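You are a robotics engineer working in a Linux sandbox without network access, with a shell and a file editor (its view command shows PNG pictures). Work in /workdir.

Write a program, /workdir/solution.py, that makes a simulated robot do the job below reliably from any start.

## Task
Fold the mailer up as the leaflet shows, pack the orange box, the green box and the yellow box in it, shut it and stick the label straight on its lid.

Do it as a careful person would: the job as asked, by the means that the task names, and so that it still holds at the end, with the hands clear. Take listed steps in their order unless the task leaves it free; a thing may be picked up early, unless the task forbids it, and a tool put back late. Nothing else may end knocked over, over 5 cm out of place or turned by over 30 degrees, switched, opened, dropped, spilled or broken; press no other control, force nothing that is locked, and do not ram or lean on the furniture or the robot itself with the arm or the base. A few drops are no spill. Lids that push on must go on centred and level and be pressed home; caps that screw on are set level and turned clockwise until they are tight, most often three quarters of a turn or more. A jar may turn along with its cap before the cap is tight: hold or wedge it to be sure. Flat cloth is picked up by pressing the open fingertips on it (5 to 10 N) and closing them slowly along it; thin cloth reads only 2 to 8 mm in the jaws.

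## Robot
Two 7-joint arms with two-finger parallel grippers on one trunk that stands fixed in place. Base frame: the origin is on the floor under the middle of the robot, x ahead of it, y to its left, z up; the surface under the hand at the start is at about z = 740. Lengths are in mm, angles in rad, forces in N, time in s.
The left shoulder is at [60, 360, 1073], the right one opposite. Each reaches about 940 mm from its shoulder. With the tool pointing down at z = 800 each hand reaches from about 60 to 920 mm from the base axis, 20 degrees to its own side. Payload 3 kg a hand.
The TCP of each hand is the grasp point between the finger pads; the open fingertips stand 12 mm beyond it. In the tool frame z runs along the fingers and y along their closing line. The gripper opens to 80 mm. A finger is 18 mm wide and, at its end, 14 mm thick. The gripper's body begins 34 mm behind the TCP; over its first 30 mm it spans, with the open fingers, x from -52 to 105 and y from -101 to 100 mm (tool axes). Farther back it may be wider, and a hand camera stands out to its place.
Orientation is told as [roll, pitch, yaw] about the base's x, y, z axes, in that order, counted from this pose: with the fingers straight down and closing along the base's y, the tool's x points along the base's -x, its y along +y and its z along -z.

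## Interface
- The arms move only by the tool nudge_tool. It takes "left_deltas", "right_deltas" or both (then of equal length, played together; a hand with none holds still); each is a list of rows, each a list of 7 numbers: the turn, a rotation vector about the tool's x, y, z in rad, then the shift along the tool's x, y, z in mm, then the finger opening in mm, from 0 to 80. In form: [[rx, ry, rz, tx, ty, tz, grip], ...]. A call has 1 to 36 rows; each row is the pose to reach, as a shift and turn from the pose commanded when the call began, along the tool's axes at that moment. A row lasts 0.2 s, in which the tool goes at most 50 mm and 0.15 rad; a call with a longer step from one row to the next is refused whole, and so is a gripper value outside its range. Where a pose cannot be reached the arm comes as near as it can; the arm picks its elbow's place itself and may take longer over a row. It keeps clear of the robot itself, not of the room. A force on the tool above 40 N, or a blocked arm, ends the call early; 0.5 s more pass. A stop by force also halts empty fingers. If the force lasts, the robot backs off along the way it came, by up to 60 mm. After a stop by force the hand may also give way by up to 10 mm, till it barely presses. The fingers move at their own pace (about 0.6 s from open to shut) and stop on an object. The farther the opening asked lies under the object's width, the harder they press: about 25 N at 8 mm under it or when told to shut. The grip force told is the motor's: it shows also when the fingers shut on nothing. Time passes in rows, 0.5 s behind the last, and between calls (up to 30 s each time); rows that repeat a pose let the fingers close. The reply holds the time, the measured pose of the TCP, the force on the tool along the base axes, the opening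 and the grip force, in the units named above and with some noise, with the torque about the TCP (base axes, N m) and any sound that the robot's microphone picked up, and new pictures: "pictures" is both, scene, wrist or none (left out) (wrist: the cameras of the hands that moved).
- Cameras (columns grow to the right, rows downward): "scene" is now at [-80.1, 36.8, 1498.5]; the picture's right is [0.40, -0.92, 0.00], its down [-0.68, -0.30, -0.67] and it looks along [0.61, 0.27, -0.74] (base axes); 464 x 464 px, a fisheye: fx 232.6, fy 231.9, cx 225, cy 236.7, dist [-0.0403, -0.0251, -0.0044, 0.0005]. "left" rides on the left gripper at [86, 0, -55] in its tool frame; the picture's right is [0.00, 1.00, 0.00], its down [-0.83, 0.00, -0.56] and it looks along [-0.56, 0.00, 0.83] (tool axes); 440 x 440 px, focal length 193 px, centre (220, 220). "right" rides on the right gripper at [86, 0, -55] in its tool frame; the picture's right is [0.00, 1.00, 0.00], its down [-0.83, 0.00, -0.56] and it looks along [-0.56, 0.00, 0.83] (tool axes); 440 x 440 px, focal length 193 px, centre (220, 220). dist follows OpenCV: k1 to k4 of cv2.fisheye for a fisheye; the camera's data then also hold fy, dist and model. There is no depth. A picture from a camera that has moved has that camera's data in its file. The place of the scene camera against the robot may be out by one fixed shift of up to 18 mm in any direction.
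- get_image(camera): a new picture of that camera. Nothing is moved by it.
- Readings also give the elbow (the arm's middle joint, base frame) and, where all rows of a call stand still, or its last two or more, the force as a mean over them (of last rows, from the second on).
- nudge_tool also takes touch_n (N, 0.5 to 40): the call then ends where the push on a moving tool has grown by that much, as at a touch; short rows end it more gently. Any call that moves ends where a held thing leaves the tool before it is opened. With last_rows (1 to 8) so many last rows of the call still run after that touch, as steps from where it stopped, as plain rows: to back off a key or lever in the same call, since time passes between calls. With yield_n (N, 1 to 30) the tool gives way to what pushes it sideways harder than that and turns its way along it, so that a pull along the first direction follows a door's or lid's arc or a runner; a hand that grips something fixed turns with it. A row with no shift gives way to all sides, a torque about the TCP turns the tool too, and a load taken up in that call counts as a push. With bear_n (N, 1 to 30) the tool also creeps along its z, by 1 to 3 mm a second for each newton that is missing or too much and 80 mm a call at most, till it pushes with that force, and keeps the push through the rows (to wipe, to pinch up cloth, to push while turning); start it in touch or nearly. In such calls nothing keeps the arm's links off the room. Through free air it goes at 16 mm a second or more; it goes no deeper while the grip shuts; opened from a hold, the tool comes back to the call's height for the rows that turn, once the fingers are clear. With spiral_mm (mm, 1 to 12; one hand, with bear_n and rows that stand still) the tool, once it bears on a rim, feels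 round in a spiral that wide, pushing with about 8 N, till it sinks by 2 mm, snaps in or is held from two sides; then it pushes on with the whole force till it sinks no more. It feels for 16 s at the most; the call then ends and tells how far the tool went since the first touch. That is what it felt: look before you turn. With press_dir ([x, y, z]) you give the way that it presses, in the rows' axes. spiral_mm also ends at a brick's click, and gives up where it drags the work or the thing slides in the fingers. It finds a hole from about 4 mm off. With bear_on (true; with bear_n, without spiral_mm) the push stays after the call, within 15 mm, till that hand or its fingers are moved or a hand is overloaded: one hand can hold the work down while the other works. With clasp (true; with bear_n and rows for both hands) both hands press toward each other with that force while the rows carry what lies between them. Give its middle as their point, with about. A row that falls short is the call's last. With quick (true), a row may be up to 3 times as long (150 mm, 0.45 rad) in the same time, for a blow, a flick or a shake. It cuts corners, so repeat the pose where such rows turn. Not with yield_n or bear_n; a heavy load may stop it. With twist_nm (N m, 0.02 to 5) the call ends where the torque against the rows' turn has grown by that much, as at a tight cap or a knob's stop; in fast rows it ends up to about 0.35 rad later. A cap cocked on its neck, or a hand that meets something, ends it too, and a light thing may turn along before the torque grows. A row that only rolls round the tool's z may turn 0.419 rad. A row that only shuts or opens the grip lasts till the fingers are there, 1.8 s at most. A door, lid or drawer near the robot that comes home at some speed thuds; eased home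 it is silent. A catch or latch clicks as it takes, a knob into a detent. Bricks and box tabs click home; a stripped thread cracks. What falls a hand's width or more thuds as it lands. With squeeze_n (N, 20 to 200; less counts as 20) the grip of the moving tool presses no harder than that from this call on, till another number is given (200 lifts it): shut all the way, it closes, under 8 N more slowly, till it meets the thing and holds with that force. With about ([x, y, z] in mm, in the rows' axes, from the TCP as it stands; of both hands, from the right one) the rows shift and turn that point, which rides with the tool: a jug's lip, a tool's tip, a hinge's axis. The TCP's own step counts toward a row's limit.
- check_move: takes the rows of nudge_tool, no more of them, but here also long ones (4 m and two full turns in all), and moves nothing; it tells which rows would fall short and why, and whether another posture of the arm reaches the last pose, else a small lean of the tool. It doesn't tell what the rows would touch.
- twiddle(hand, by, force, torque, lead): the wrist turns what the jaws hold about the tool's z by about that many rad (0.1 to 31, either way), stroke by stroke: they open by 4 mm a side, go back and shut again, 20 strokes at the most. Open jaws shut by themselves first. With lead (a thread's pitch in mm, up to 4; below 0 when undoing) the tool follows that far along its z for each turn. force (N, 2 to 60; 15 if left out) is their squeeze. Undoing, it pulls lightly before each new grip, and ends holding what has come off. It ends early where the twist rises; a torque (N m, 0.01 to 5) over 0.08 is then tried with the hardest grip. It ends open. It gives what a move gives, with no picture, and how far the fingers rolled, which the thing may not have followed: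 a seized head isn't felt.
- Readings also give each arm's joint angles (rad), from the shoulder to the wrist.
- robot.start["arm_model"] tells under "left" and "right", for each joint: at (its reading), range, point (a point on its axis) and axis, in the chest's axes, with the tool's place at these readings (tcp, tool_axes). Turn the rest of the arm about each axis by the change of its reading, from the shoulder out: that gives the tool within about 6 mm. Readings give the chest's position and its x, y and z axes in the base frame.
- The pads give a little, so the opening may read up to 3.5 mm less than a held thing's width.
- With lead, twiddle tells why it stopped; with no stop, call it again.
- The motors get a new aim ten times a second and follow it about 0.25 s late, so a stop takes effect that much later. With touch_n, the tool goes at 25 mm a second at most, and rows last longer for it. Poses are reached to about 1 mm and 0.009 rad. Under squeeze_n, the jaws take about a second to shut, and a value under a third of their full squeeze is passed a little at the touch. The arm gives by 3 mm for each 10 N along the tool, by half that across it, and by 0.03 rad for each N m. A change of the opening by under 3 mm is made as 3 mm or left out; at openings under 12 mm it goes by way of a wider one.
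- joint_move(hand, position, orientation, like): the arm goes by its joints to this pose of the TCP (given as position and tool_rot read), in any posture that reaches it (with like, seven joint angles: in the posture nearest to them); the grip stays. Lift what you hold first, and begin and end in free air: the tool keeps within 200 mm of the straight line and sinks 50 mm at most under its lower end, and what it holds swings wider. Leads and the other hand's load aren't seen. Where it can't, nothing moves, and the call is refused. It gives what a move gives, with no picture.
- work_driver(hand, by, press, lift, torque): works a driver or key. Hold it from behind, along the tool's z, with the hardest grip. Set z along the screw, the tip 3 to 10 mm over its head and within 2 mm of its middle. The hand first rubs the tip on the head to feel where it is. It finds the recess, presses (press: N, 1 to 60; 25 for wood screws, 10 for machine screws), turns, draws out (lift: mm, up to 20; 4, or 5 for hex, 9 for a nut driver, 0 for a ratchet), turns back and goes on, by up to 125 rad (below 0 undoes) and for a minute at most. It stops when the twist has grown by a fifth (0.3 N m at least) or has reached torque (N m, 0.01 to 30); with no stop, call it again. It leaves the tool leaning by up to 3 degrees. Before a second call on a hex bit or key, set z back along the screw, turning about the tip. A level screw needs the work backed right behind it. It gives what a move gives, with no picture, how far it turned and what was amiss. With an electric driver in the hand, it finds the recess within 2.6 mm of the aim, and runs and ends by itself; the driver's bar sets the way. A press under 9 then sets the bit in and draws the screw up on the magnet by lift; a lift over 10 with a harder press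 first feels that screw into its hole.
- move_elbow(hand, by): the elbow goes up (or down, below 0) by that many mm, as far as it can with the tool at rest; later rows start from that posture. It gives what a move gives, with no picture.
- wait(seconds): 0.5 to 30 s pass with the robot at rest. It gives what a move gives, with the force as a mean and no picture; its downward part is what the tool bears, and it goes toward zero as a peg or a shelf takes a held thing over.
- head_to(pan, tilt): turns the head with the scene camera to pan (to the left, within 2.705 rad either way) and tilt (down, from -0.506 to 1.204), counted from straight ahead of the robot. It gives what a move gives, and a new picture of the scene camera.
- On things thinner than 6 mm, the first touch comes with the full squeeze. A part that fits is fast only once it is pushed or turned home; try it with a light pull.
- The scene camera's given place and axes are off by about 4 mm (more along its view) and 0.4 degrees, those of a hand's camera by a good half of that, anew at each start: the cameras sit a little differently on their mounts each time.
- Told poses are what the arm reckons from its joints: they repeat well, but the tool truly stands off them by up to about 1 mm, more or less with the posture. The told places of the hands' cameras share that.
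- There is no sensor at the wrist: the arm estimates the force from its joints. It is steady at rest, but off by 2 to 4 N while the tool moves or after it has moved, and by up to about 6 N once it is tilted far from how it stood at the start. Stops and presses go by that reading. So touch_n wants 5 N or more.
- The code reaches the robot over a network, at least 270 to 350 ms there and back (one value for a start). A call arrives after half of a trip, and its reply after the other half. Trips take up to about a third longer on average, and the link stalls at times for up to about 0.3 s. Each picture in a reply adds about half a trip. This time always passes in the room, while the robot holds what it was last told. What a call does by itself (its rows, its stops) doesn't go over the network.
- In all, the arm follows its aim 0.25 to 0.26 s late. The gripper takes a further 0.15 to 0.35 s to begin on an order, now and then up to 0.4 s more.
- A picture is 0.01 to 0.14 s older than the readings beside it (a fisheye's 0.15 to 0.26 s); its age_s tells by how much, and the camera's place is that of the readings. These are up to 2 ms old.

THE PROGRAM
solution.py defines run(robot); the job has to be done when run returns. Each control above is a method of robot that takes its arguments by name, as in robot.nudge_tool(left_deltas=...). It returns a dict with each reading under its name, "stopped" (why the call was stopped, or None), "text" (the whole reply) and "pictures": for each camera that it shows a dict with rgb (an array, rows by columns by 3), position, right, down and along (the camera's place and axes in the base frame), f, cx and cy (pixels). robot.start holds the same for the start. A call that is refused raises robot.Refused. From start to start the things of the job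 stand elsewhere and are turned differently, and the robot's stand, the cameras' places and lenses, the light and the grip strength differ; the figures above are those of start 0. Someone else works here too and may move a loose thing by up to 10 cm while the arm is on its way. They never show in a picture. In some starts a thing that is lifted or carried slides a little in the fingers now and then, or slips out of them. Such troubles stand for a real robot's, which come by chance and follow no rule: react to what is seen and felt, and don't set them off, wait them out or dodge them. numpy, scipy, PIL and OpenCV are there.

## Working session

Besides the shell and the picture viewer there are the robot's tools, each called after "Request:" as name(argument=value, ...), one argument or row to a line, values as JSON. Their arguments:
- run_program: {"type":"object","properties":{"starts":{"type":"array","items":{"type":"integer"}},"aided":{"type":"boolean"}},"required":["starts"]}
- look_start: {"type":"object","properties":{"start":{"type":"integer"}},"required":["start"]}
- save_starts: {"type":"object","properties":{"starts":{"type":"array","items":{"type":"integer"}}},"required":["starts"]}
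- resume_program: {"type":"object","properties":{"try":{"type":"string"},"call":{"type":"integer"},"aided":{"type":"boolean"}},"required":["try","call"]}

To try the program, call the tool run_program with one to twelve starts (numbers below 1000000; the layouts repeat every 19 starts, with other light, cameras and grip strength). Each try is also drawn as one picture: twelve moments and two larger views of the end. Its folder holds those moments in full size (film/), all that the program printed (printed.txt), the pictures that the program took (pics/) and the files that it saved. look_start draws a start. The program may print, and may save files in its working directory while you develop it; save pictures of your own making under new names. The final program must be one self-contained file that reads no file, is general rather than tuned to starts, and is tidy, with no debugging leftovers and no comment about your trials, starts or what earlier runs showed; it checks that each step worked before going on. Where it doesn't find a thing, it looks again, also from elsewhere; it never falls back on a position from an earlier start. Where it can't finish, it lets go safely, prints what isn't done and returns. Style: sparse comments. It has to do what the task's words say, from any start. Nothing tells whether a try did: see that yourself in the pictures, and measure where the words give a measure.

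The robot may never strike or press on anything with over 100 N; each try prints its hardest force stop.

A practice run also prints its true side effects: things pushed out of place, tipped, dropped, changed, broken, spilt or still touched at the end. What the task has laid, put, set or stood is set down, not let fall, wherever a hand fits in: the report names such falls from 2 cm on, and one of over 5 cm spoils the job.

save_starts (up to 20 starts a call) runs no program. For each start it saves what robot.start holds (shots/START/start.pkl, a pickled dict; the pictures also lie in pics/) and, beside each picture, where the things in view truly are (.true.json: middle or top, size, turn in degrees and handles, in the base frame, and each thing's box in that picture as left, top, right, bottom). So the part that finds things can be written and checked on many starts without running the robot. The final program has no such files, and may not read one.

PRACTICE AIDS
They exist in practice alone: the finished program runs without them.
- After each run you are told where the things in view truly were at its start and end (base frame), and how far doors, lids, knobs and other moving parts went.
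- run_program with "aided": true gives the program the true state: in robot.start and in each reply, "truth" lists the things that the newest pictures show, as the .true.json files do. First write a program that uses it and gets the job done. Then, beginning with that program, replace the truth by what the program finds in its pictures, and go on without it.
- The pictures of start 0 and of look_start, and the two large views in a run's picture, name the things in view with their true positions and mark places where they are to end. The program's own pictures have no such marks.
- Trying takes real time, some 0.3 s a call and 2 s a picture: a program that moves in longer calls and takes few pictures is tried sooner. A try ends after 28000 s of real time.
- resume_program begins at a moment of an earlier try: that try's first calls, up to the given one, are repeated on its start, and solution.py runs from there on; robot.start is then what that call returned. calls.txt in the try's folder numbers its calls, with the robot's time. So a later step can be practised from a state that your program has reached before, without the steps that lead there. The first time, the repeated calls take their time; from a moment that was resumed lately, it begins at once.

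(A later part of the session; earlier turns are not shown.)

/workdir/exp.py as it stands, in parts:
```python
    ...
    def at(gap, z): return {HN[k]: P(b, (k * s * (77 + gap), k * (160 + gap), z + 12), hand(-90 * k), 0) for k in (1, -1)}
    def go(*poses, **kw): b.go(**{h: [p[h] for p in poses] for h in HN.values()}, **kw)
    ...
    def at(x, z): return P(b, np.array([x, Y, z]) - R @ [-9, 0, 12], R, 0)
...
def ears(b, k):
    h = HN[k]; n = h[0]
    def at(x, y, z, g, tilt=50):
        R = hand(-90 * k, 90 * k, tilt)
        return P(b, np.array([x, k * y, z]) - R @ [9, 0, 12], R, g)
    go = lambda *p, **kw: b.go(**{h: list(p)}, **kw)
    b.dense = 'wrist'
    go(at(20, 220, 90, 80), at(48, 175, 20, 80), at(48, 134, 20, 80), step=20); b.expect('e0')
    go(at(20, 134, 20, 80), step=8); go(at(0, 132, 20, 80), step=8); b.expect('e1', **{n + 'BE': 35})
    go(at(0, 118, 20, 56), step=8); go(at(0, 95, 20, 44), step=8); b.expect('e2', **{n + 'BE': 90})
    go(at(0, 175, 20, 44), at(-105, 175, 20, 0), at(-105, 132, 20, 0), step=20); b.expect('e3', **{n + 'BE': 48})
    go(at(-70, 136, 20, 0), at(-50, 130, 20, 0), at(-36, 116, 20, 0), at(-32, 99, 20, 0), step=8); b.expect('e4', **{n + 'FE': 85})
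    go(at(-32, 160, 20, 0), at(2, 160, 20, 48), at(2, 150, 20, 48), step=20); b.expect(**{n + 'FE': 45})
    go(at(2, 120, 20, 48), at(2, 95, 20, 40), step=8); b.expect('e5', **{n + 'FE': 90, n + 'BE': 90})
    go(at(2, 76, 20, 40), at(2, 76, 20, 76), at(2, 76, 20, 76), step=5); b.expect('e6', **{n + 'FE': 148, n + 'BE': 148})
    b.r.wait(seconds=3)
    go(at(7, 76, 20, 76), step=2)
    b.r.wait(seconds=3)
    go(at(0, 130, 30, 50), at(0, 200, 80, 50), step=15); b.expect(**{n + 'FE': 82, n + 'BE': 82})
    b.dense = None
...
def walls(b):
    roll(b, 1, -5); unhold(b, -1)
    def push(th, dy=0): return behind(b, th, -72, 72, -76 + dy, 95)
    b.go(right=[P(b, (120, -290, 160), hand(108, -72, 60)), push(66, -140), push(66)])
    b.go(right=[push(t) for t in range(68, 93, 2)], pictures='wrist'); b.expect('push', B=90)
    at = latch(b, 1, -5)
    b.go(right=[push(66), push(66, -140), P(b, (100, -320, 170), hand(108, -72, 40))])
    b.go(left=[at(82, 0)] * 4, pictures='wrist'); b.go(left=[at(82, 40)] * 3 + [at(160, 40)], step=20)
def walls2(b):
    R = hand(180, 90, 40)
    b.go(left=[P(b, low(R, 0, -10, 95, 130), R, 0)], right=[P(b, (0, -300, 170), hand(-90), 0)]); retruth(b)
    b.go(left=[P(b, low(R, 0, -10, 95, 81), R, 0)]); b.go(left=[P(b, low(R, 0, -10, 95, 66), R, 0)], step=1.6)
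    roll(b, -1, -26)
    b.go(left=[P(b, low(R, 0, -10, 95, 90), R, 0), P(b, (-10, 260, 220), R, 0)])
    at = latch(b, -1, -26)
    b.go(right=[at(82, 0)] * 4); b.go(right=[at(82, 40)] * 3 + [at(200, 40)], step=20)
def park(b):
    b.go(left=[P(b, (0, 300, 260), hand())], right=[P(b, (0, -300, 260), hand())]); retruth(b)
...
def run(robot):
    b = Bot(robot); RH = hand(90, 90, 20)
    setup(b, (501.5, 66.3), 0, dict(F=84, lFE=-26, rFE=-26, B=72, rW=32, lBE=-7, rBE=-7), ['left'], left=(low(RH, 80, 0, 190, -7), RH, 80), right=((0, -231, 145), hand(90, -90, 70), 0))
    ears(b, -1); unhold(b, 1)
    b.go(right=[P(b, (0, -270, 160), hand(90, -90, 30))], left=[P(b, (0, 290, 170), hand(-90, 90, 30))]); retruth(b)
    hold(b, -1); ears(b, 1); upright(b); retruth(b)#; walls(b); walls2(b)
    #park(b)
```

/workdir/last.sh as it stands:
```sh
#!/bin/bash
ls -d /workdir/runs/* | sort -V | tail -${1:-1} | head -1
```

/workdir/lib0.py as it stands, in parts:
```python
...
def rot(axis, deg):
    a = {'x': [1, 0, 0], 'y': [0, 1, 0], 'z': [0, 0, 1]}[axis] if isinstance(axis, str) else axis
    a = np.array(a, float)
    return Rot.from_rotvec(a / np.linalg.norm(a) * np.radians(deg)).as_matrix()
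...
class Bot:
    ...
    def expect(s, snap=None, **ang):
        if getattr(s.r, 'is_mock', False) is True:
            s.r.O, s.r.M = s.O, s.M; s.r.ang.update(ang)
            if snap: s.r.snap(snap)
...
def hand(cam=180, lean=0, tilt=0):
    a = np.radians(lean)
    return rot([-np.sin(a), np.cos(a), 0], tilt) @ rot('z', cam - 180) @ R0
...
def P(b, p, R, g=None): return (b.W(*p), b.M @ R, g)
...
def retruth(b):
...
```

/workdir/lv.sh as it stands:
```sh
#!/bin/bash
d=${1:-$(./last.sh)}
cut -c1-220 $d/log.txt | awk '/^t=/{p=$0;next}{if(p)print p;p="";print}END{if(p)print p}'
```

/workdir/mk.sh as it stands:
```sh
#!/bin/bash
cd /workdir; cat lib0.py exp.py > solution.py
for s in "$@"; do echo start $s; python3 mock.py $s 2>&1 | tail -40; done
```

```bash
cd /workdir && python3 - <<'E'
s=open('exp.py').read()
s=s.replace("go(at(0, 175, 20, 44), at(-105, 175, 20, 0), at(-105, 132, 20, 0), step=20)","go(at(0, 185, 20, 44), at(-125, 185, 20, 0), at(-125, 134, 20, 0), step=20)")
s=s.replace("go(at(0, 95, 20, 44), step=8); b.expect('e2'","go(at(0, 99, 20, 44), step=8); b.expect('e2'")
s=s.replace("retruth(b)#; walls(b); walls2(b)\n    #park(b)","retruth(b); walls(b); walls2(b)\n    park(b)")
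open('exp.py','w').write(s)
E
./mk.sh 0
```

```text
start 0
20  lfing-/lBE:-12.4 lblock/lI:5.5
21  lblock/lI:5.5
22  lfing-/lBE:-14.6 lbody/lFE:2.5 lbody/lBE:5.1 lblock/lI:5.5
23  lbody/lBE:-13.9 lbody/lFE:-12.0 lfing-/lBE:-11.6 lblock/lI:5.5
24  lbody/lFE:1.2 lblock/lI:5.5
25  lbody/lFE:-12.0 lfing-/lFE:-6.3 lbody/lBE:-5.8 lfing+/lFE:-4.6 lblock/lI:5.5
26  lblock/lI:5.5
27  lfing-/lBE:-20.2 lfing+/lFE:-19.8 lbody/lFE:-11.3 lbody/lBE:-9.8 lblock/lI:5.5 lblock/lT:5.5
28  lfing+/lFE:-20.5 lfing-/lBE:-20.5 lblock/lT:5.5 lblock/lO:5.5
29  lfing-/lBE:-4.7 lblock/lO:5.5
31  lfing-/lFE:-14.5 lfing-/F:-10.1
32  lfing+/lW:-11.9 lfing-/lW:-7.7
37  lfing+/lI:-7.2 lfing-/lI:-7.2
38  lfing-/lI:-12.6
39  lfing+/lI:-24.6 lfing-/lI:-17.6 lfing+/lO:-10.0 lfing+/lT:-9.8
40  lfing-/lI:-24.8 lbody/lI:-2.3 lbody/lT:0.6
41  lfing-/lI:-20.4 lbody/lT:2.6 lbody/lI:2.9
43  rbody/rW:5.4
44  rbody/rW:-14.8 rfing-/rW:-12.8 rfing-/lid:-10.3
45  lfing-/lI:-16.7 lfing+/lO:-9.5 lfing+/lT:-8.3 lfing+/lFE:-6.0 lbody/lT:4.2 lbody/lI:5.2
46  lbody/lT:5.9
47  lfing-/lI:-6.7 lbody/lT:-0.8 lbody/lI:0.4 lbody/lO:1.7 lwrist/tuck:3.8
48  lbody/lT:-9.6 lbody/lI:-8.4 lbody/lO:-6.9 lfing-/lI:-6.7 lbody/lFE:-0.2 lblock/lT:0.4 lblock/lI:1.6
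49  lbody/lT:-7.7 lbody/lI:-6.5 lfing-/lI:-6.0 lbody/lO:-5.1 lbody/lFE:1.5 lblock/lT:2.3 lblock/lI:3.5
50  rbody/rW:-2.8
51  lfing+/lO:-5.0 lfing-/lI:-4.8 lbody/lT:5.9
52  lbody/lT:5.9
55  lfing+/lT:-9.9 lfing+/lO:-6.0 lfing+/lI:-5.5
59  rfing+/rI:-7.2 rfing-/rI:-7.2
60  rfing+/rI:-12.6
61  rfing-/rI:-24.6 rfing+/rI:-17.6 rfing-/rO:-10.0 rfing-/rT:-9.8 rblock/rW:0.1
62  rfing+/rI:-24.8 rbody/rI:-2.3 rbody/rT:0.6 rblock/rW:4.8
63  rfing+/rI:-20.4 rbody/rT:2.6 rbody/rI:2.9
65  rfing+/rI:-16.7 rfing-/rO:-9.5 rfing-/rT:-8.3 rfing-/rFE:-6.0 rbody/rT:4.2 rbody/rI:5.2
66  rbody/rT:5.9
67  rfing+/rI:-6.7 rbody/rT:-0.8 rbody/rI:0.4 rbody/rO:1.7 rbody/rFE:4.0
68  rbody/rT:-9.6 rbody/rI:-8.4 rbody/rO:-6.9 rfing+/rI:-6.7 rbody/rFE:-4.9 rblock/rT:0.4 rblock/rI:1.6
69  rbody/rT:-7.7 rbody/rI:-6.5 rfing+/rI:-6.0 rbody/rO:-5.1 rbody/rFE:-3.0 rblock/rT:2.3 rblock/rI:3.5
70  rfing-/rO:-5.0 rfing+/rI:-4.8 rbody/rT:5.9
71  rbody/rT:5.9
```

Request:
resume_program(
  try="031_start0",
  call=37,
  aided=true,
)

```text
start 0: the program ran to its end; ended at 380 s after 80 calls; force stops 0; side effects: none; picture: runs/043_start0/film.png
truly, at the start (base frame, mm): mailer middle [523.0, 65.0, 741.0], turned -95.0 degrees; orange box middle [584.0, -273.0, 756.0], turned -84.0 degrees; mailer inside top [527.0, 64.0, 743.0], turned -95.0 degrees; green box middle [668.0, -269.0, 756.0], turned -91.0 degrees; yellow box middle [752.0, -264.0, 756.0], turned -85.0 degrees; label middle [661.0, 444.0, 815.0], turned -91.0 degrees; mailer left back ear middle [629.0, 179.0, 741.0], turned to 0.0 degrees (shut 90.0, open 0.0); mailer left outer wall middle [534.0, 199.0, 741.0], turned to 0.0 degrees (shut 90.0, open 0.0); mailer left wall top middle [537.0, 239.0, 741.0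], turned to 0.0 degrees (shut 90.0, open 0.0); mailer left inner wall middle [540.0, 278.0, 741.0], turned to 0.0 degrees (shut 90.0, open 0.0); mailer left lid wing middle [726.0, 163.0, 741.0], turned to 0.0 degrees (shut 90.0, open 0.0); mailer right inner wall middle [506.0, -149.0, 741.0], turned to 0.0 degrees (shut 90.0, open 0.0); mailer back wall middle [621.0, 57.0, 741.0], turned to -0.0 degrees (shut 90.0, open 0.0); service kit board middle [669.0, -268.0, 744.0], turned -87.0 degrees; mailer left front ear middle [437.0, 195.0, 741.0], turned to -0.0 degrees (shut 90.0, open 0.0); mailer right wall top middle [509.0, -110.0, 741.0], turned to 0.0 degrees (shut 90.0, open 0.0)
truly, at the end (base frame, mm): mailer middle [505.0, 65.0, 741.0], turned -87.0 degrees; orange box middle [584.0, -273.0, 756.0], turned -84.0 degrees; mailer inside top [509.0, 65.0, 743.0], turned -87.0 degrees; green box middle [668.0, -269.0, 756.0], turned -91.0 degrees; yellow box middle [752.0, -264.0, 756.0], turned -85.0 degrees; label middle [661.0, 444.0, 815.0], turned -91.0 degrees; mailer left lid wing middle [584.0, 182.0, 873.0], turned to -3.8 degrees (shut 90.0, open 0.0); mailer left wall top middle [499.0, 212.0, 799.0], turned to 35.4 degrees (shut 90.0, open 0.0); mailer right wall top middle [512.0, -78.0, 802.0], turned to 52.8 degrees (shut 90.0, open 0.0); mailer right lid wing middle [564.0, -22.0, 877.0], turned to 85.1 degrees (shut 90.0, open 0.0); mailer left inner wall middle [500.0, 178.0, 813.0], turned to 79.0 degrees (shut 90.0, open 0.0); mailer right inner wall middle [510.0, -42.0, 816.0], turned to 58.6 degrees (shut 90.0, open 0.0); mailer left outer wall middle [500.0, 187.0, 769.0], turned to 48.2 degrees (shut 90.0, open 0.0); mailer right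 outer wall middle [511.0, -56.0, 770.0], turned to 51.9 degrees (shut 90.0, open 0.0); mailer left front ear middle [465.0, 160.0, 778.0], turned to 84.8 degrees (shut 90.0, open 0.0); label feeder middle [687.0, 444.0, 777.0], turned -91.0 degrees
truly, parts that move: mailer left back ear turns from 90 (shut) to 0 (open) degrees: 0 at the start, -6.9 to 147 on the way, 86.4 at the end; mailer left outer wall turns from 90 (shut) to 0 (open) degrees: 0 at the start, -1.2 to 90.4 on the way, 48.2 at the end; mailer left wall top turns from 90 (shut) to 0 (open) degrees: 0 at the start, -0.9 to 69.4 on the way, 35.4 at the end; mailer left inner wall turns from 90 (shut) to 0 (open) degrees: 0 at the start, 0 to 135.7 on the way, 79 at the end; mailer left lid wing turns from 90 (shut) to 0 (open) degrees: 0 at the start, -3.8 to 0 on the way, -3.8 at the end; mailer right inner wall turns from 90 (shut) to 0 (open) degrees: 0 at the start, 0 to 111.4 on the way, 58.6 at the end; mailer back wall turns from 90 (shut) to 0 (open) degrees: -0 at the start, -0 to 89.4 on the way, 81.5 at the end; mailer left front ear turns from 90 (shut) to 0 (open) degrees: -0 at the start, -30.3 to 147.5 on the way, 84.8 at the end
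```

```bash
cd /workdir && ./lv.sh | tail -75
```

```text
     M=([503.0, 67.0, 742.0], -89.0, 0) lBE=56.8 lFE=-25.6 rBE=84.9 rFE=86.7
t=201 l(-0,115,21) e(-0.4,0.7,0.1) F(5,3,-1) w44 r(1,-186,17) e(1.4,-0.3,10.0) F(-6,-0,26) w80  
     B=86.2 M=([503.0, 67.0, 742.0], -89.0, 0) lBE=85.5 lFE=-30.3 rBE=84.9 rFE=86.7
t=205 l(-126,149,20) e(-0.8,-0.0,-0.4) F(2,-1,0) w0 r(1,-186,17) e(1.5,-0.2,10.0) F(-5,0,26) w80  
     M=([503.0, 67.0, 742.0], -89.0, 0) lFE=-27.6 rBE=84.9 rFE=86.6 rW=32.1
t=209 l(-32,115,21) e(-0.4,0.5,0.1) F(4,2,1) w0 r(2,-186,17) e(2.1,-0.5,10.0) F(-5,0,26) w80  
     F=86.8 M=([505.0, 67.0, 741.0], -90.0, 0) lBE=51.7 lFE=85.3 rBE=84.9 rFE=86.6
t=212 l(1,166,21) e(-1.0,0.7,-0.0) F(3,0,-3) w48 r(2,-186,17) e(2.1,-0.5,10.0) F(-4,0,26) w80  
     M=([505.0, 67.0, 742.0], -90.0, 0) lBE=42.2 lFE=42.1 rBE=84.9 rFE=86.6
t=215 l(1,111,21) e(-0.7,0.7,0.3) F(3,2,-2) w40 r(2,-186,17) e(2.2,-0.5,10.0) F(-4,0,26) w80  
     F=87.4 M=([505.0, 67.0, 742.0], -90.0, 0) lBE=90.8 lFE=90.8 rBE=84.9 rFE=86.6
t=218 l(1,91,21) e(-1.0,0.3,0.1) F(4,-1,2) w76 r(2,-186,17) e(2.2,-0.5,10.0) F(-4,0,26) w80  
     B=66.2 F=74.5 M=([505.0, 67.0, 741.0], -90.0, 0) lBE=140.9 lFE=147.5 rBE=84.9 rFE=86.6
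t=223 l(7,92,20) e(-0.5,0.7,-0.3) F(1,-0,-0) w76 r(2,-186,17) e(2.3,-0.5,10.0) F(-4,0,26) w80  
     B=58.7 F=76.0 M=([505.0, 67.0, 741.0], -90.0, 0) lBE=147.0 lFE=138.6 rBE=84.9 rFE=86.6
t=230 l(-0,215,81) e(-0.5,0.4,0.1) F(2,-1,-2) w50 r(2,-186,17) e(2.4,-0.5,10.0) F(-4,-0,26) w80  
     M=([505.0, 67.0, 742.0], -90.0, 0) lBE=86.6 lFE=85.1 rBE=84.9 rFE=86.6
t=247 l(119,240,142) e(-0.8,-0.4,0.6) F(4,-2,-1) w0 r(2,-188,17) e(2.4,-2.7,10.0) F(-4,-7,25) w80  
    up B=84.8 F=90.8 M=([506.0, 64.0, 742.0], -90.0, 0) lBE=86.6 lW=-3.5 rBE=84.9 rFE=86.6 rW=32.1
frame [505.8  64.  740. ] 0.0
     B=84.8 F=90.8 M=([506.0, 64.0, 742.0], -90.0, 0) lBE=86.6 lW=-3.5 rBE=84.9 rFE=86.6 rW=32.1
t=264 l(-1,226,69) e(-0.7,1.5,0.7) F(0,4,0) w0 r(1,-186,17) e(3.0,-3.5,10.0) F(-2,-8,24) w80  
     B=84.7 F=90.8 M=([506.0, 63.0, 742.0], -90.0, 0) lBE=86.5 lFE=85.0 lI=39.7 lO=3.1 lW=-3.5 rBE=84.8 rFE=86.6 rW=32.1
t=269 l(-6,164,93) e(-0.7,0.5,0.3) F(2,2,-1) w0 r(2,-186,17) e(3.2,-3.0,10.0) F(-0,-6,24) w80  
     M=([508.0, 64.0, 742.0], -90.0, 0) lBE=86.5 lFE=85.0 lI=63.2 lO=34.9 lT=15.2 lW=-3.5 rBE=84.8 rFE=86.6 rW=32.1
t=272 l(-6,143,75) e(-0.6,1.3,1.1) F(3,2,2) w70 r(2,-185,17) e(3.4,-2.6,9.8) F(-0,-5,24) w80  
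     F=88.5 M=([507.0, 64.0, 741.0], -90.0, 0) lBE=86.5 lFE=87.1 lI=68.4 lO=63.4 lT=14.7 lW=-3.5 rBE=84.8 rFE=86.6 rW=32.1
t=276 l(-6,88,81) e(-0.7,0.1,0.7) F(1,2,1) w43 r(2,-185,17) e(3.4,-2.6,9.8) F(-0,-5,24) w80  
     M=([507.0, 64.0, 741.0], -90.0, 0) lBE=90.0 lFE=90.0 lI=83.2 lO=90.3 lT=14.2 lW=-3.6 rBE=84.8 rFE=86.6
t=279 l(-6,80,48) e(-0.6,0.0,0.6) F(2,-1,2) w42 r(2,-185,17) e(3.4,-2.5,9.8) F(-0,-5,24) w80  
     B=84.6 F=88.4 M=([507.0, 64.0, 742.0], -90.0, 0) lBE=89.4 lFE=89.5 lI=129.4 lO=88.7 lT=12.1 lW=-3.6 rBE=84.8 rFE=86.6
t=281 l(-6,87,47) e(-0.9,-1.6,0.2) F(2,-5,1) w26 r(2,-185,17) e(3.4,-2.3,9.8) F(-0,-5,24) w80  
     B=84.9 F=88.4 M=([507.0, 64.0, 742.0], -90.0, 0) lBE=89.9 lFE=90.0 lI=135.7 lO=90.3 lT=20.1 lW=-3.6 rBE=84.8 rFE=86.5
t=294 l(-6,90,47) e(-0.8,0.8,-0.1) F(0,3,1) w26 r(78,-84,99) e(1.1,-0.5,0.4) F(6,-1,-1) w0  
     B=85.1 F=88.4 M=([501.0, 65.0, 744.0], -94.0, 1) lFE=90.0 lI=134.4 lO=90.3 lT=23.1 lW=-3.6 rBE=84.8 rW=37.4
t=297 l(-6,96,48) e(-0.7,1.0,0.0) F(0,3,-0) w11 r(78,-84,99) e(0.6,-1.0,0.4) F(6,-0,0) w0  
     B=85.3 F=88.5 M=([503.0, 65.0, 743.0], -93.0, 2) lFE=90.0 lI=124.0 lO=90.4 lT=53.3 lW=-3.6 rBE=84.8 rW=40.0
t=299 l(-6,96,48) e(-0.5,0.7,-0.2) F(2,3,-1) w15 r(77,-83,99) e(0.1,-0.1,0.1) F(6,0,-0) w0  
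     B=85.7 F=88.5 M=([501.0, 66.0, 743.0], -94.0, 1) lFE=90.0 lI=123.4 lO=90.3 lT=49.4 lW=-3.6 rBE=84.8 rW=39.1
t=303 l(-5,101,44) e(0.0,-0.7,1.9) F(0,-1,5) w15 r(77,-83,98) e(-0.2,0.3,-0.1) F(6,3,-1) w0  
     B=85.7 F=88.5 M=([500.0, 71.0, 742.0], -94.0, 0) lFE=90.0 lI=121.1 lO=90.4 lT=56.5 lW=-3.6 rBE=84.7 rW=36.5
t=306 l(-4,101,43) e(0.6,-0.8,9.4) F(-5,3,29) w16 r(76,-83,99) e(-0.6,0.1,0.2) F(5,2,-1) w0  
     B=86.1 F=88.5 M=([500.0, 71.0, 742.0], -94.0, 0) lFE=89.6 lI=108.9 lO=89.9 lT=69.4 lW=-3.6 rBE=84.7 rW=35.9
t=309 l(-6,95,48) e(-0.9,0.1,-0.3) F(1,3,-2) w14 r(77,-84,99) e(0.2,-0.5,0.2) F(5,1,-1) w0  
     B=89.4 F=88.5 M=([503.0, 66.0, 744.0], -92.0, 0) lFE=89.7 lI=117.8 lO=90.1 lT=55.5 lW=-3.6 rBE=84.7 rW=39.0
t=313 l(-5,95,48) e(-0.4,0.2,-0.2) F(0,2,-1) w9 r(120,-139,84) e(0.1,0.0,-0.3) F(4,2,-1) w0  
     B=89.4 F=88.5 M=([507.0, 64.0, 744.0], -90.0, 1) lFE=90.0 lI=121.0 lO=90.4 lT=58.6 lW=-3.6 rBE=84.7 rW=35.5
t=322 l(-10,92,148) e(-0.3,0.1,0.0) F(3,1,-1) w0 r(-0,-300,170) e(-0.2,0.0,-0.4) F(0,0,0) w0  
frame [506.2  58.6 740. ] -0.1
     B=84.6 F=88.5 M=([506.0, 59.0, 741.0], -90.0, 0) lFE=85.8 lI=80.0 lO=51.5 lT=35.7 lW=-3.6 rW=35.3
t=337 l(-9,93,91) e(0.7,1.4,6.5) F(0,3,20) w0 r(-0,-225,69) e(-0.2,-0.8,0.3) F(0,-2,2) w0  
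     B=86.3 F=88.4 M=([507.0, 63.0, 741.0], -90.0, 0) lBE=98.2 lFE=95.5 lI=82.8 lO=52.6 lT=35.7 rBE=84.4 rI=24.8 rO=2.4
t=342 l(-9,93,91) e(0.7,1.2,6.7) F(1,2,20) w0 r(-26,-163,93) e(-0.4,0.1,0.4) F(1,-2,0) w0  
     M=([506.0, 62.0, 741.0], -91.0, 0) lBE=99.9 lFE=97.3 lI=82.8 lO=52.9 lT=35.7 lW=-3.6 rFE=86.1 rI=24.5 rO=35.1 rT=46.0 rW=35.3
t=346 l(-9,93,91) e(0.8,1.2,6.7) F(1,3,20) w0 r(-25,-144,76) e(0.5,-2.6,2.3) F(0,-7,4) w70  
     F=88.4 M=([506.0, 62.0, 741.0], -91.0, 0) lBE=100.5 lFE=97.9 lI=82.9 lO=52.9 lT=35.6 lW=-3.7 rFE=86.9 rI=21.6 rO=61.8 rT=49.6
t=349 l(-9,93,91) e(0.8,1.2,6.7) F(1,1,20) w0 r(-27,-89,81) e(-0.6,-0.4,0.6) F(0,-0,1) w42  
     M=([506.0, 62.0, 741.0], -91.0, 0) lBE=100.8 lFE=98.2 lI=82.9 lO=53.0 lT=35.6 lW=-3.7 rFE=89.0 rI=22.2 rO=84.2 rT=75.2 rW=85.1
t=352 l(-9,93,91) e(0.8,1.2,6.7) F(1,2,20) w0 r(-27,-80,48) e(-0.6,0.2,1.3) F(-1,1,4) w42  
     F=88.5 M=([506.0, 62.0, 741.0], -91.0, 0) lBE=100.9 lFE=98.3 lI=82.9 lO=53.0 lT=35.6 rFE=89.5 rI=46.3 rO=88.9 rT=98.0 rW=116.1
t=355 l(-9,92,91) e(0.8,0.5,6.7) F(0,1,20) w0 r(-26,-87,47) e(-0.3,1.6,-0.1) F(-1,6,-1) w25  
     F=88.5 M=([507.0, 62.0, 741.0], -91.0, 0) lBE=100.8 lFE=98.2 lI=82.9 lO=52.9 lT=35.6 rFE=89.5 rI=64.3 rO=89.2 rT=98.0 rW=108.3
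t=360 l(-11,260,220) e(-1.4,-0.1,0.3) F(3,1,-2) w0 r(-25,-95,49) e(0.5,0.3,1.0) F(-1,-1,2) w18  
     B=85.8 F=88.5 M=([506.0, 55.0, 742.0], -90.0, 0) lBE=86.4 lFE=85.6 lT=35.7 rFE=89.5 rI=82.0 rO=89.2 rT=85.1 rW=104.9
t=361 l(-11,260,220) e(-1.4,-0.1,0.3) F(3,1,-2) w0 r(-26,-95,48) e(-0.2,0.4,-0.1) F(-1,-1,2) w18  
     B=85.8 F=88.5 M=([505.0, 55.0, 742.0], -90.0, 0) lBE=86.4 lFE=85.6 lT=35.7 rFE=89.5 rI=83.0 rO=89.3 rT=84.2 rW=106.1
t=365 l(-12,260,220) e(-1.8,0.1,0.4) F(3,1,-2) w0 r(-25,-98,47) e(1.2,3.0,4.6) F(-3,3,10) w21  
     B=85.6 F=88.5 M=([507.0, 50.0, 741.0], -90.0, 0) lFE=85.5 lT=35.6 rFE=90.0 rI=88.6 rO=90.3 rT=79.4 rW=120.9
t=369 l(-12,260,221) e(-1.8,-0.0,0.7) F(3,1,-2) w0 r(-24,-99,45) e(1.5,2.5,11.0) F(-4,-2,23) w19  
     B=85.3 F=88.5 M=([507.0, 51.0, 741.0], -90.0, 0) lFE=85.5 lT=35.5 rFE=90.1 rI=98.9 rO=90.3 rT=72.9 rW=120.3
t=372 l(-11,260,220) e(-1.3,-0.0,0.4) F(3,1,-2) w0 r(-26,-95,48) e(0.0,0.0,0.0) F(-0,0,0) w14 stopped in row 9 (right hand): the held thing left the tool; the comma 
     B=82.9 F=88.5 M=([506.0, 58.0, 742.0], -90.0, 0) lFE=85.5 lT=35.5 rFE=89.5 rI=103.3 rO=89.6 rT=71.3 rW=101.3
t=380 l(-2,300,261) e(-2.1,-0.3,1.0) F(1,1,1) w0 r(-0,-298,260) e(-0.2,1.9,0.4) F(-1,-0,1) w40  
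frame [505.3  64.7 740. ] 2.7
     M=([505.0, 65.0, 741.0], -87.0, 0) lFE=84.8 lI=79.0 lO=48.2 lT=35.4 lW=-3.8 rI=58.6 rO=51.9 rT=52.8 rW=85.1
```

View /workdir/runs/043_start0/film.png

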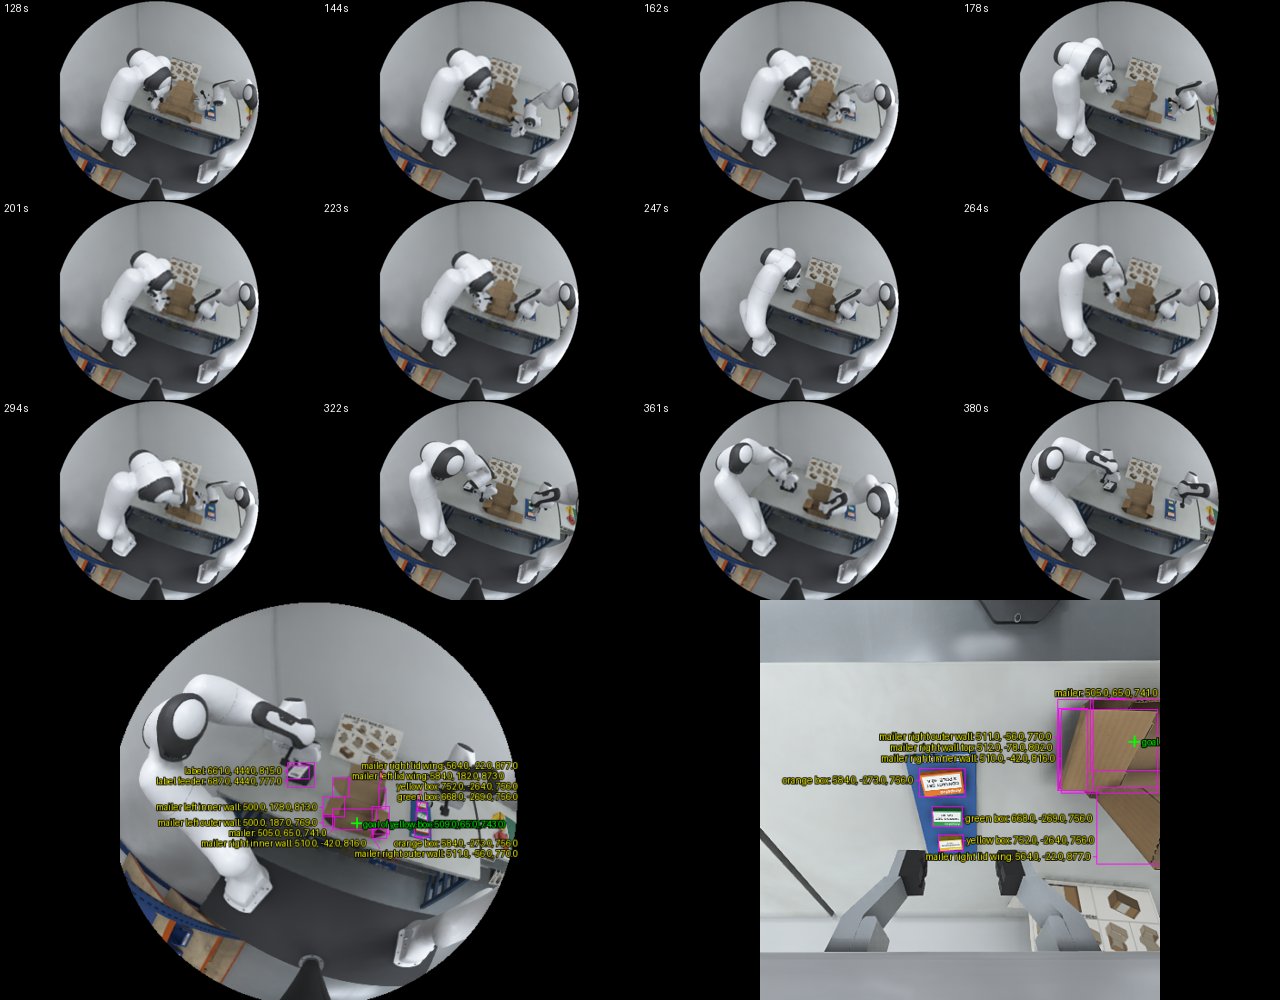

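```bash
cd /workdir && cut -c1-230 runs/040_start0/log.txt; echo; cut -c1-230 runs/039_start0/log.txt | tail -30; grep -n "" runs/043_start0/calls.txt | cut -c1-150 | sed -n 30,90p
```

```text
t=267 l(-8,95,47) e(-0.4,-0.1,-0.7) F(0,1,-2) w10 r(72,-81,89) e(-0.7,-0.2,-0.1) F(7,2,-1) w0  
     B=88.2 F=87.0 M=([503.0, 67.0, 742.0], -93.0, 0) lFE=89.9 lI=117.6 lO=90.3 lT=62.2 rBE=72.9 rW=41.4
t=270 l(-8,95,48) e(-0.5,0.2,0.1) F(2,2,-2) w14 r(72,-81,89) e(-0.9,-0.3,-0.1) F(5,2,-1) w0  
     B=88.3 F=87.0 M=([503.0, 69.0, 742.0], -93.0, 0) lFE=89.6 lI=115.1 lO=90.0 lT=59.2 rBE=72.9 rW=40.1
t=272 l(-8,95,44) e(-0.3,-0.2,2.4) F(0,2,6) w14 r(72,-81,89) e(-1.1,-0.2,0.0) F(5,2,-1) w0  
     B=88.3 F=87.0 M=([502.0, 69.0, 741.0], -93.0, 0) lFE=89.6 lI=114.1 lO=89.9 lT=60.5 rBE=72.9 rW=39.9
t=274 l(-8,97,44) e(-0.1,-0.5,2.2) F(2,0,3) w14 r(72,-81,89) e(-1.0,-0.3,-0.1) F(5,2,-0) w0  
     B=88.3 F=87.0 M=([502.0, 69.0, 742.0], -93.0, 0) lFE=89.6 lI=112.7 lO=90.0 lT=65.9 rBE=72.9 rW=39.4
t=275 l(-9,99,44) e(-0.7,-0.6,1.8) F(3,-0,4) w14 r(72,-81,89) e(-1.1,-0.3,-0.1) F(5,2,-0) w0  
     B=88.2 F=87.0 M=([502.0, 71.0, 741.0], -93.0, 0) lFE=89.6 lI=111.7 lO=90.0 lT=68.2 rBE=72.9 rW=37.1
t=277 l(-9,101,44) e(-0.6,-0.6,1.5) F(3,-0,1) w14 r(72,-81,89) e(-0.9,0.1,-0.1) F(5,2,-0) w0  
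     B=88.1 F=87.0 M=([502.0, 73.0, 742.0], -93.0, 0) lFE=89.6 lI=112.1 lO=90.0 lT=67.9 rBE=72.9 rW=35.5
t=278 l(-8,101,43) e(-0.3,-0.7,3.7) F(2,-0,9) w14 r(72,-81,89) e(-1.1,0.0,-0.1) F(5,2,-0) w0  
     B=88.1 F=87.0 M=([502.0, 73.0, 742.0], -93.0, 0) lFE=89.6 lI=107.0 lO=89.9 lT=73.1 rBE=72.8 rW=35.5
t=280 l(-8,101,42) e(-0.3,-0.6,5.8) F(-0,0,16) w14 r(72,-81,89) e(-1.2,0.0,0.0) F(5,2,-0) w0  ['heard: click, click']
     B=88.1 F=87.8 M=([502.0, 73.0, 742.0], -93.0, 0) lFE=89.6 lI=99.2 lO=89.7 lT=81.0 rBE=72.8 rW=35.5
t=282 l(-8,100,42) e(-0.2,-1.0,8.5) F(1,1,21) w14 r(72,-81,89) e(-1.2,0.0,0.1) F(5,2,-0) w0  
     B=88.1 F=88.0 M=([502.0, 73.0, 741.0], -93.0, 0) lFE=89.6 lI=97.0 lO=90.0 lT=83.4 rBE=72.8 rW=35.5
t=285 l(-9,95,48) e(-1.0,-0.3,0.1) F(1,2,-1) w14 r(72,-81,89) e(-1.0,0.0,-0.2) F(4,1,-0) w0  
     B=89.0 F=88.1 M=([502.0, 68.0, 741.0], -92.0, 0) lFE=89.5 lI=94.8 lO=89.6 lT=84.7 rBE=72.8 rW=40.5
t=287 l(-9,95,125) e(-0.7,0.3,-0.6) F(2,-0,-0) w50 r(72,-81,89) e(-0.9,0.1,-0.2) F(5,2,-1) w0  
     B=89.0 M=([501.0, 71.0, 741.0], -92.0, 0) lFE=89.5 lI=94.8 lO=89.6 lT=84.7 rBE=72.8 rFE=91.2 rW=37.4

     B=88.0 F=87.0 M=([503.0, 67.0, 742.0], -93.0, 0) lFE=89.9 lI=117.8 lO=90.3 lT=62.0 rBE=72.9 rW=41.6
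t=272 l(-7,95,43) e(0.5,-0.3,8.4) F(-3,2,22) w13 r(72,-81,89) e(-1.0,-0.3,0.1) F(5,1,-1) w0  
     B=88.9 F=87.0 M=([503.0, 67.0, 742.0], -93.0, 0) lFE=89.6 lI=107.6 lO=89.8 lT=69.6 rBE=72.9 rW=40.4
clock: 272.1
left_position: [499.7, 162.0, 783.4]
left_tool_rot: [0.006, -0.01, 0.016]
left_ft_force: [-3.3, 1.5, 22.0]
left_mean force: [-4.23, 2.48, 23.86]
left_wrist_torque: [-0.32, 0.15, -0.17]
left_width: 12.9
left_grip_force: 0.5
left_joint angles: [1.358, 0.625, -0.808, 2.36, 0.972, 0.524, -0.234]
left_elbow: [166.9, 146.9, 1295.8]
right_position: [582.6, -12.4, 829.3]
right_tool_rot: [-0.012, 1.255, -1.241]
right_ft_force: [4.6, 1.1, -1.3]
right_mean force: [4.84, 1.58, -1.71]
right_wrist_torque: [0.01, 0.24, 0.34]
right_width: 0.0
right_grip_force: 17.8
right_joint angles: [0.03, 0.813, 0.321, 1.791, 1.18, 1.168, 0.646]
right_elbow: [341.9, -326.0, 1233.0]
left joints allow a turn about the tool's z of: [4.887, -2.443]
chest position: [-0.4, -0.1, 1072.8]
chest axes: [[1.0, 0.0, 0.0005], [0.0, 1.0, 0.0001], [-0.0005, -0.0001, 1.0]]
head pan, tilt: [0.414, 0.838]
t=275 l(-7,95,44) e(0.5,-0.2,9.0) F(1,2,2) w30 r(72,-81,89) e(-0.7,-0.3,-0.2) F(4,2,-0) w0  
     B=88.9 F=87.0 M=([503.0, 68.0, 742.0], -93.0, 0) lFE=89.6 lI=100.5 lO=90.0 lT=65.4 rBE=72.9 rW=40.2
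t=277 l(-8,95,121) e(-0.4,-0.0,-0.7) F(2,0,-1) w60 r(72,-81,89) e(-0.6,-0.1,-0.3) F(5,1,-0) w0  
     B=87.1 M=([500.0, 73.0, 741.0], -92.0, 0) lFE=84.5 lI=69.8 lO=50.8 lT=37.4 rBE=72.8 rFE=91.1 rW=35.6
30:30 99.2 s nudge_tool
31:31 107.2 s nudge_tool
32:32 116.1 s wait
33:33 116.6 s get_image
34:34 121.5 s nudge_tool
35:35 127.2 s nudge_tool
36:36 127.7 s get_image
37:37 129.8 s nudge_tool
38:38 132.9 s nudge_tool
39:39 134.8 s nudge_tool
40:40 136.5 s nudge_tool
41:41 138.5 s nudge_tool
42:42 140.2 s nudge_tool
43:43 144.3 s nudge_tool
44:44 148.6 s nudge_tool
45:45 151.1 s nudge_tool
46:46 153.7 s nudge_tool
47:47 156.6 s nudge_tool
48:48 160.7 s wait
49:49 162.2 s nudge_tool
50:50 166.2 s wait
51:51 169.1 s nudge_tool
52:52 171.4 s nudge_tool
53:53 178.0 s nudge_tool
54:54 178.3 s get_image
55:55 184.8 s nudge_tool
56:56 186.7 s nudge_tool
57:57 189.3 s nudge_tool
58:58 193.6 s nudge_tool
59:59 195.5 s nudge_tool
60:60 197.2 s nudge_tool
61:61 199.2 s nudge_tool
62:62 201.0 s nudge_tool
63:63 205.1 s nudge_tool
64:64 209.4 s nudge_tool
65:65 212.0 s nudge_tool
66:66 214.8 s nudge_tool
67:67 217.7 s nudge_tool
68:68 221.7 s wait
69:69 223.2 s nudge_tool
70:70 227.3 s wait
71:71 230.1 s nudge_tool
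72:72 237.2 s nudge_tool
73:73 245.3 s nudge_tool
74:74 247.0 s nudge_tool
75:75 247.4 s get_image
76:76 248.0 s get_image
77:77 255.7 s nudge_tool
78:78 258.8 s nudge_tool
79:79 263.7 s nudge_tool
80:80 268.9 s nudge_tool
81:81 272.4 s nudge_tool
82:82 275.9 s nudge_tool
83:83 279.4 s nudge_tool
84:84 281.1 s nudge_tool
85:85 283.4 s nudge_tool
86:86 290.7 s nudge_tool
87:87 294.2 s nudge_tool
88:88 297.2 s nudge_tool
89:89 299.4 s nudge_tool
90:90 302.9 s nudge_tool
```

```bash
cd /workdir && for r in 036 037 038; do echo == $r; grep -v "^left\|^right\|^chest\|^head\|^clock" runs/${r}_start0/log.txt | cut -c1-200 | tail -26; done
```

```text
== 036
t=246 l(-8,88,47) e(-0.3,-1.4,-0.4) F(3,-3,-1) w23 r(0,-187,17) e(0.0,0.1,0.0) F(-0,-4,24) w80  
     B=80.7 F=87.0 M=([510.0, 67.0, 742.0], -89.0, 0) lBE=89.4 lFE=89.5 lI=101.6 lO=89.2 lT=60.5 rBE=73.0 rFE=91.4 rW=32.1
t=249 l(-8,90,46) e(0.3,0.5,-0.6) F(3,0,-2) w23 r(-1,-268,141) e(-1.5,1.7,-9.3) F(1,0,-0) w80  
t=256 l(-8,90,46) e(0.1,0.6,-0.7) F(2,0,-1) w23 r(117,-82,73) e(-2.6,3.1,-10.4) F(5,3,0) w0  
t=258 l(-8,91,46) e(0.0,1.0,-0.7) F(2,2,-2) w23 r(88,-82,85) e(-2.9,2.2,-10.3) F(5,2,-0) w0  
     B=81.3 F=87.0 M=([506.0, 68.0, 742.0], -91.0, 0) lFE=89.5 lI=103.9 lO=89.3 lT=59.0 rBE=73.0 rW=36.1
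t=260 l(-8,91,46) e(0.0,0.9,-0.7) F(2,2,-2) w23 r(83,-82,86) e(-2.5,1.6,-10.1) F(6,1,-1) w0  
     B=81.5 F=87.0 M=([503.0, 68.0, 743.0], -93.0, 1) lFE=89.5 lI=104.7 lO=89.4 lT=59.0 rBE=73.0 rW=36.7
t=262 l(-8,91,46) e(0.1,0.8,-0.7) F(2,1,-1) w23 r(78,-82,88) e(-2.5,1.7,-10.2) F(6,2,-1) w0  
     B=84.1 F=87.0 M=([503.0, 67.0, 743.0], -93.0, 1) lFE=89.5 lI=105.0 lO=89.3 lT=59.0 rBE=73.0 rW=37.6
t=264 l(-8,90,46) e(0.1,0.7,-0.7) F(2,1,-1) w23 r(73,-81,89) e(-2.2,2.0,-9.7) F(5,2,-1) w0  
     B=86.4 F=87.0 M=([502.0, 67.0, 744.0], -94.0, 1) lFE=89.5 lI=105.5 lO=89.4 lT=59.0 rBE=73.0 rW=38.0
t=266 l(-7,90,44) e(0.7,0.4,2.2) F(1,1,6) w23 r(72,-81,89) e(-3.0,2.0,-9.9) F(5,2,-1) w0  
     B=87.0 F=87.0 M=([502.0, 67.0, 743.0], -94.0, 1) lFE=89.5 lI=101.9 lO=89.1 lT=63.3 rBE=73.0 rW=38.5
t=268 l(-7,90,44) e(0.7,0.4,4.5) F(1,1,12) w24 r(72,-81,89) e(-3.0,2.1,-9.7) F(5,2,-0) w0  
     B=87.0 F=87.0 M=([502.0, 67.0, 743.0], -94.0, 1) lFE=89.5 lI=95.5 lO=89.0 lT=69.8 rBE=73.0 rW=38.3
t=270 l(-7,90,42) e(0.9,0.6,5.6) F(1,3,17) w24 r(72,-81,89) e(-3.1,2.2,-9.8) F(5,2,-1) w0  
     B=87.2 F=87.0 M=([502.0, 67.0, 745.0], -94.0, 2) lFE=89.5 lI=79.4 lO=89.1 lT=86.0 rBE=73.0 rW=35.5
t=272 l(-7,94,42) e(1.2,-0.9,2.9) F(2,-3,9) w23 r(72,-81,89) e(-3.0,2.1,-9.9) F(5,2,-1) w0  
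     B=87.3 F=87.0 M=([502.0, 69.0, 746.0], -94.0, 3) lFE=89.5 lI=78.9 lO=89.1 lT=87.3 rBE=73.0 rW=35.5
t=274 l(-7,94,42) e(1.1,-1.5,2.9) F(2,-2,9) w22 r(72,-81,89) e(-2.9,2.1,-10.1) F(5,2,-1) w0  
     B=87.3 F=87.0 M=([502.0, 70.0, 746.0], -94.0, 2) lFE=89.5 lI=79.8 lO=89.1 lT=86.6 rBE=73.0 rW=35.5
t=277 l(-8,95,122) e(-0.4,-0.4,-0.4) F(1,2,-2) w40 r(73,-81,89) e(-2.8,2.0,-10.0) F(5,1,-0) w0  
     B=89.5 F=87.0 M=([487.0, 76.0, 766.0], -91.0, 12) lFE=88.2 lI=62.8 lO=78.1 lT=49.3 rBE=72.7 rO=2.3 rW=41.8
== 037
t=267 l(-9,95,47) e(-0.6,-0.1,-0.3) F(0,1,-2) w10 r(72,-81,89) e(-0.7,-0.1,-0.2) F(7,2,-1) w0  
     B=88.9 F=87.0 M=([503.0, 67.0, 742.0], -92.0, 0) lFE=89.9 lI=117.5 lO=90.3 lT=62.2 rBE=72.9 rW=41.6
t=270 l(-7,95,44) e(0.6,-0.0,11.1) F(-4,2,29) w10 r(72,-81,89) e(-1.2,0.1,0.1) F(6,3,-1) w0  
     B=89.6 F=87.0 M=([504.0, 67.0, 742.0], -92.0, 0) lFE=89.9 lI=115.9 lO=90.3 lT=64.0 rBE=72.9 rW=41.4
t=273 l(-7,95,44) e(0.7,0.3,11.4) F(1,1,1) w12 r(72,-81,89) e(-1.0,-0.1,-0.2) F(5,1,-1) w0  
     B=90.3 F=86.9 M=([505.0, 68.0, 742.0], -92.0, 0) lFE=89.6 lI=114.5 lO=90.0 lT=61.7 rBE=72.9 rW=40.1
t=276 l(-7,95,44) e(0.7,0.3,11.5) F(1,1,1) w30 r(72,-81,89) e(-1.0,-0.1,-0.2) F(5,1,-1) w0  
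     B=90.3 F=86.9 M=([505.0, 68.0, 742.0], -92.0, 0) lFE=89.6 lI=104.6 lO=90.0 lT=61.1 rBE=72.9 rW=40.1
t=278 l(-8,95,121) e(-0.2,-0.1,-1.0) F(2,-0,0) w60 r(72,-81,89) e(-0.8,0.0,-0.3) F(5,2,-2) w0  
     B=88.1 M=([501.0, 73.0, 741.0], -92.0, 0) lFE=84.5 lI=69.2 lO=50.8 lT=34.9 rBE=72.8 rFE=91.1 rW=35.5
== 038
t=267 l(-8,95,47) e(-0.5,-0.0,-0.1) F(1,1,-2) w10 r(73,-81,89) e(-0.5,-0.1,-0.3) F(6,2,-2) w0  
     B=88.0 F=87.0 M=([503.0, 67.0, 742.0], -93.0, 0) lFE=89.9 lI=117.8 lO=90.3 lT=62.0 rBE=72.9 rW=41.6
t=271 l(-7,95,44) e(0.0,0.0,0.0) F(2,1,-0) w14 r(72,-81,89) e(-0.7,-0.2,-0.2) F(5,1,-1) w0 stopped in row 12 (left hand): the force on the tool passed its limit  ['stops so far: 1, the hardest at 40 N
     B=89.0 F=87.0 M=([503.0, 69.0, 742.0], -93.0, 0) lFE=89.6 lI=109.2 lO=89.8 lT=65.8 rBE=72.9 rW=39.6
```

```bash
cd /workdir && cat > t1.py <<'E'
def run(robot):
    b = Bot(robot); b.O = np.array([505.8, 64., 740.]); b.M = rot('z', 0); b.grip = {'left': 14, 'right': 0}
    k = 1; X = -5
    go = lambda *p, **kw: b.go(left=list(p), pictures='wrist', **kw)
    def at(z, g, tilt=0, dy=0):
        R = hand(180, -90 * k, tilt)
        return P(b, np.array([X, k * (95 + dy), z]) + R @ [0, 0, 34], R, g)
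    go(at(76, 14), step=1.5); go(at(73, 14), step=1); go(at(70, 14), step=1)
    go(*[at(70, 0)] * 4)
    go(at(67, 0), step=1)
    go(at(67, 0, 4), turn=0.02)
    go(at(67, 0, -4), turn=0.02)
    go(at(67, 0, 0), turn=0.02)
E
cat > t.sh <<'E'
#!/bin/bash
cd /workdir; (cat lib0.py; sed '/^def run/,$d' exp.py; cat ${1:-t1.py}) > solution.py; python3 -c "import ast;ast.parse(open('solution.py').read())"
E
chmod +x t.sh; ./t.sh
```

```text
(no output)
```

Request:
resume_program(
  try="043_start0",
  call=89,
  aided=true,
)

```text
start 0: the program ran to its end; ended at 316 s after 8 calls; force stops 0; side effects: sk box lid is still touched; sk box left side is still touched; sk box left inner is still touched; sk box right dust is still touched; sk box left roll is still touched; picture: runs/044_start0/film.png
truly, at the start (base frame, mm): mailer middle [523.0, 65.0, 741.0], turned -95.0 degrees; orange box middle [584.0, -273.0, 756.0], turned -84.0 degrees; mailer inside top [527.0, 64.0, 743.0], turned -95.0 degrees; green box middle [668.0, -269.0, 756.0], turned -91.0 degrees; yellow box middle [752.0, -264.0, 756.0], turned -85.0 degrees; label middle [661.0, 444.0, 815.0], turned -91.0 degrees; mailer left back ear middle [629.0, 179.0, 741.0], turned to 0.0 degrees (shut 90.0, open 0.0); mailer left outer wall middle [534.0, 199.0, 741.0], turned to 0.0 degrees (shut 90.0, open 0.0); mailer left wall top middle [537.0, 239.0, 741.0], turned to 0.0 degrees (shut 90.0, open 0.0); mailer left inner wall middle [540.0, 278.0, 741.0], turned to 0.0 degrees (shut 90.0, open 0.0); mailer left lid wing middle [726.0, 163.0, 741.0], turned to 0.0 degrees (shut 90.0, open 0.0); mailer right inner wall middle [506.0, -149.0, 741.0], turned to 0.0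 degrees (shut 90.0, open 0.0); mailer back wall middle [621.0, 57.0, 741.0], turned to -0.0 degrees (shut 90.0, open 0.0); service kit board middle [669.0, -268.0, 744.0], turned -87.0 degrees; mailer left front ear middle [437.0, 195.0, 741.0], turned to -0.0 degrees (shut 90.0, open 0.0); mailer right wall top middle [509.0, -110.0, 741.0], turned to 0.0 degrees (shut 90.0, open 0.0)
truly, at the end (base frame, mm): mailer middle [505.0, 62.0, 744.0], turned -92.0 degrees; orange box middle [584.0, -273.0, 756.0], turned -84.0 degrees; mailer inside top [509.0, 62.0, 745.0], turned -92.0 degrees; green box middle [668.0, -269.0, 756.0], turned -91.0 degrees; label middle [661.0, 444.0, 815.0], turned -91.0 degrees; mailer left inner wall middle [508.0, 155.0, 781.0], turned to 108.2 degrees (shut 90.0, open 0.0); mailer left outer wall middle [509.0, 161.0, 778.0], turned to 90.3 degrees (shut 90.0, open 0.0); mailer left front ear middle [474.0, 159.0, 777.0], turned to 89.9 degrees (shut 90.0, open 0.0); mailer left wall top middle [509.0, 158.0, 816.0], turned to 71.9 degrees (shut 90.0, open 0.0); mailer right lid wing middle [544.0, -44.0, 879.0], turned to 40.4 degrees (shut 90.0, open 0.0); mailer right back ear middle [535.0, -36.0, 781.0], turned to 84.7 degrees (shut 90.0, open 0.0); mailer lid middle [567.0, 63.0, 876.0], turned to 0.1 degrees (shut 90.0, open 0.0); mailer back wall middle [566.0, 60.0, 780.0], turned to 89.8 degrees (shut 90.0, open 0.0); mailer front wall middle [442.0, 66.0, 780.0], turned to 88.5 degrees (shut 90.0, open 0.0); mailer left lid wing middle [573.0, 177.0, 874.0], turned to -3.6 degrees (shut 90.0, open 0.0); mailer right outer wall middle [499.0, -73.0, 746.0], turned to -0.2 degrees (shut 90.0, open 0.0)
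truly, parts that move: mailer left back ear turns from 90 (shut) to 0 (open) degrees: 0 at the start, -6.9 to 147 on the way, 89.9 at the end; mailer left outer wall turns from 90 (shut) to 0 (open) degrees: 0 at the start, -1.2 to 90.4 on the way, 90.3 at the end; mailer left wall top turns from 90 (shut) to 0 (open) degrees: 0 at the start, -0.9 to 71.9 on the way, 71.9 at the end; mailer left inner wall turns from 90 (shut) to 0 (open) degrees: 0 at the start, 0 to 135.7 on the way, 108.2 at the end; mailer left lid wing turns from 90 (shut) to 0 (open) degrees: 0 at the start, -3.6 to 0 on the way, -3.6 at the end; mailer right inner wall turns from 90 (shut) to 0 (open) degrees: 0 at the start, 0 to 1.1 on the way, 0.6 at the end; mailer back wall turns from 90 (shut) to 0 (open) degrees: -0 at the start, -0 to 89.8 on the way, 89.8 at the end; mailer left front ear turns from 90 (shut) to 0 (open) degrees: -0 at the start, -30.3 to 147.5 on the way, 89.9 at the end
```

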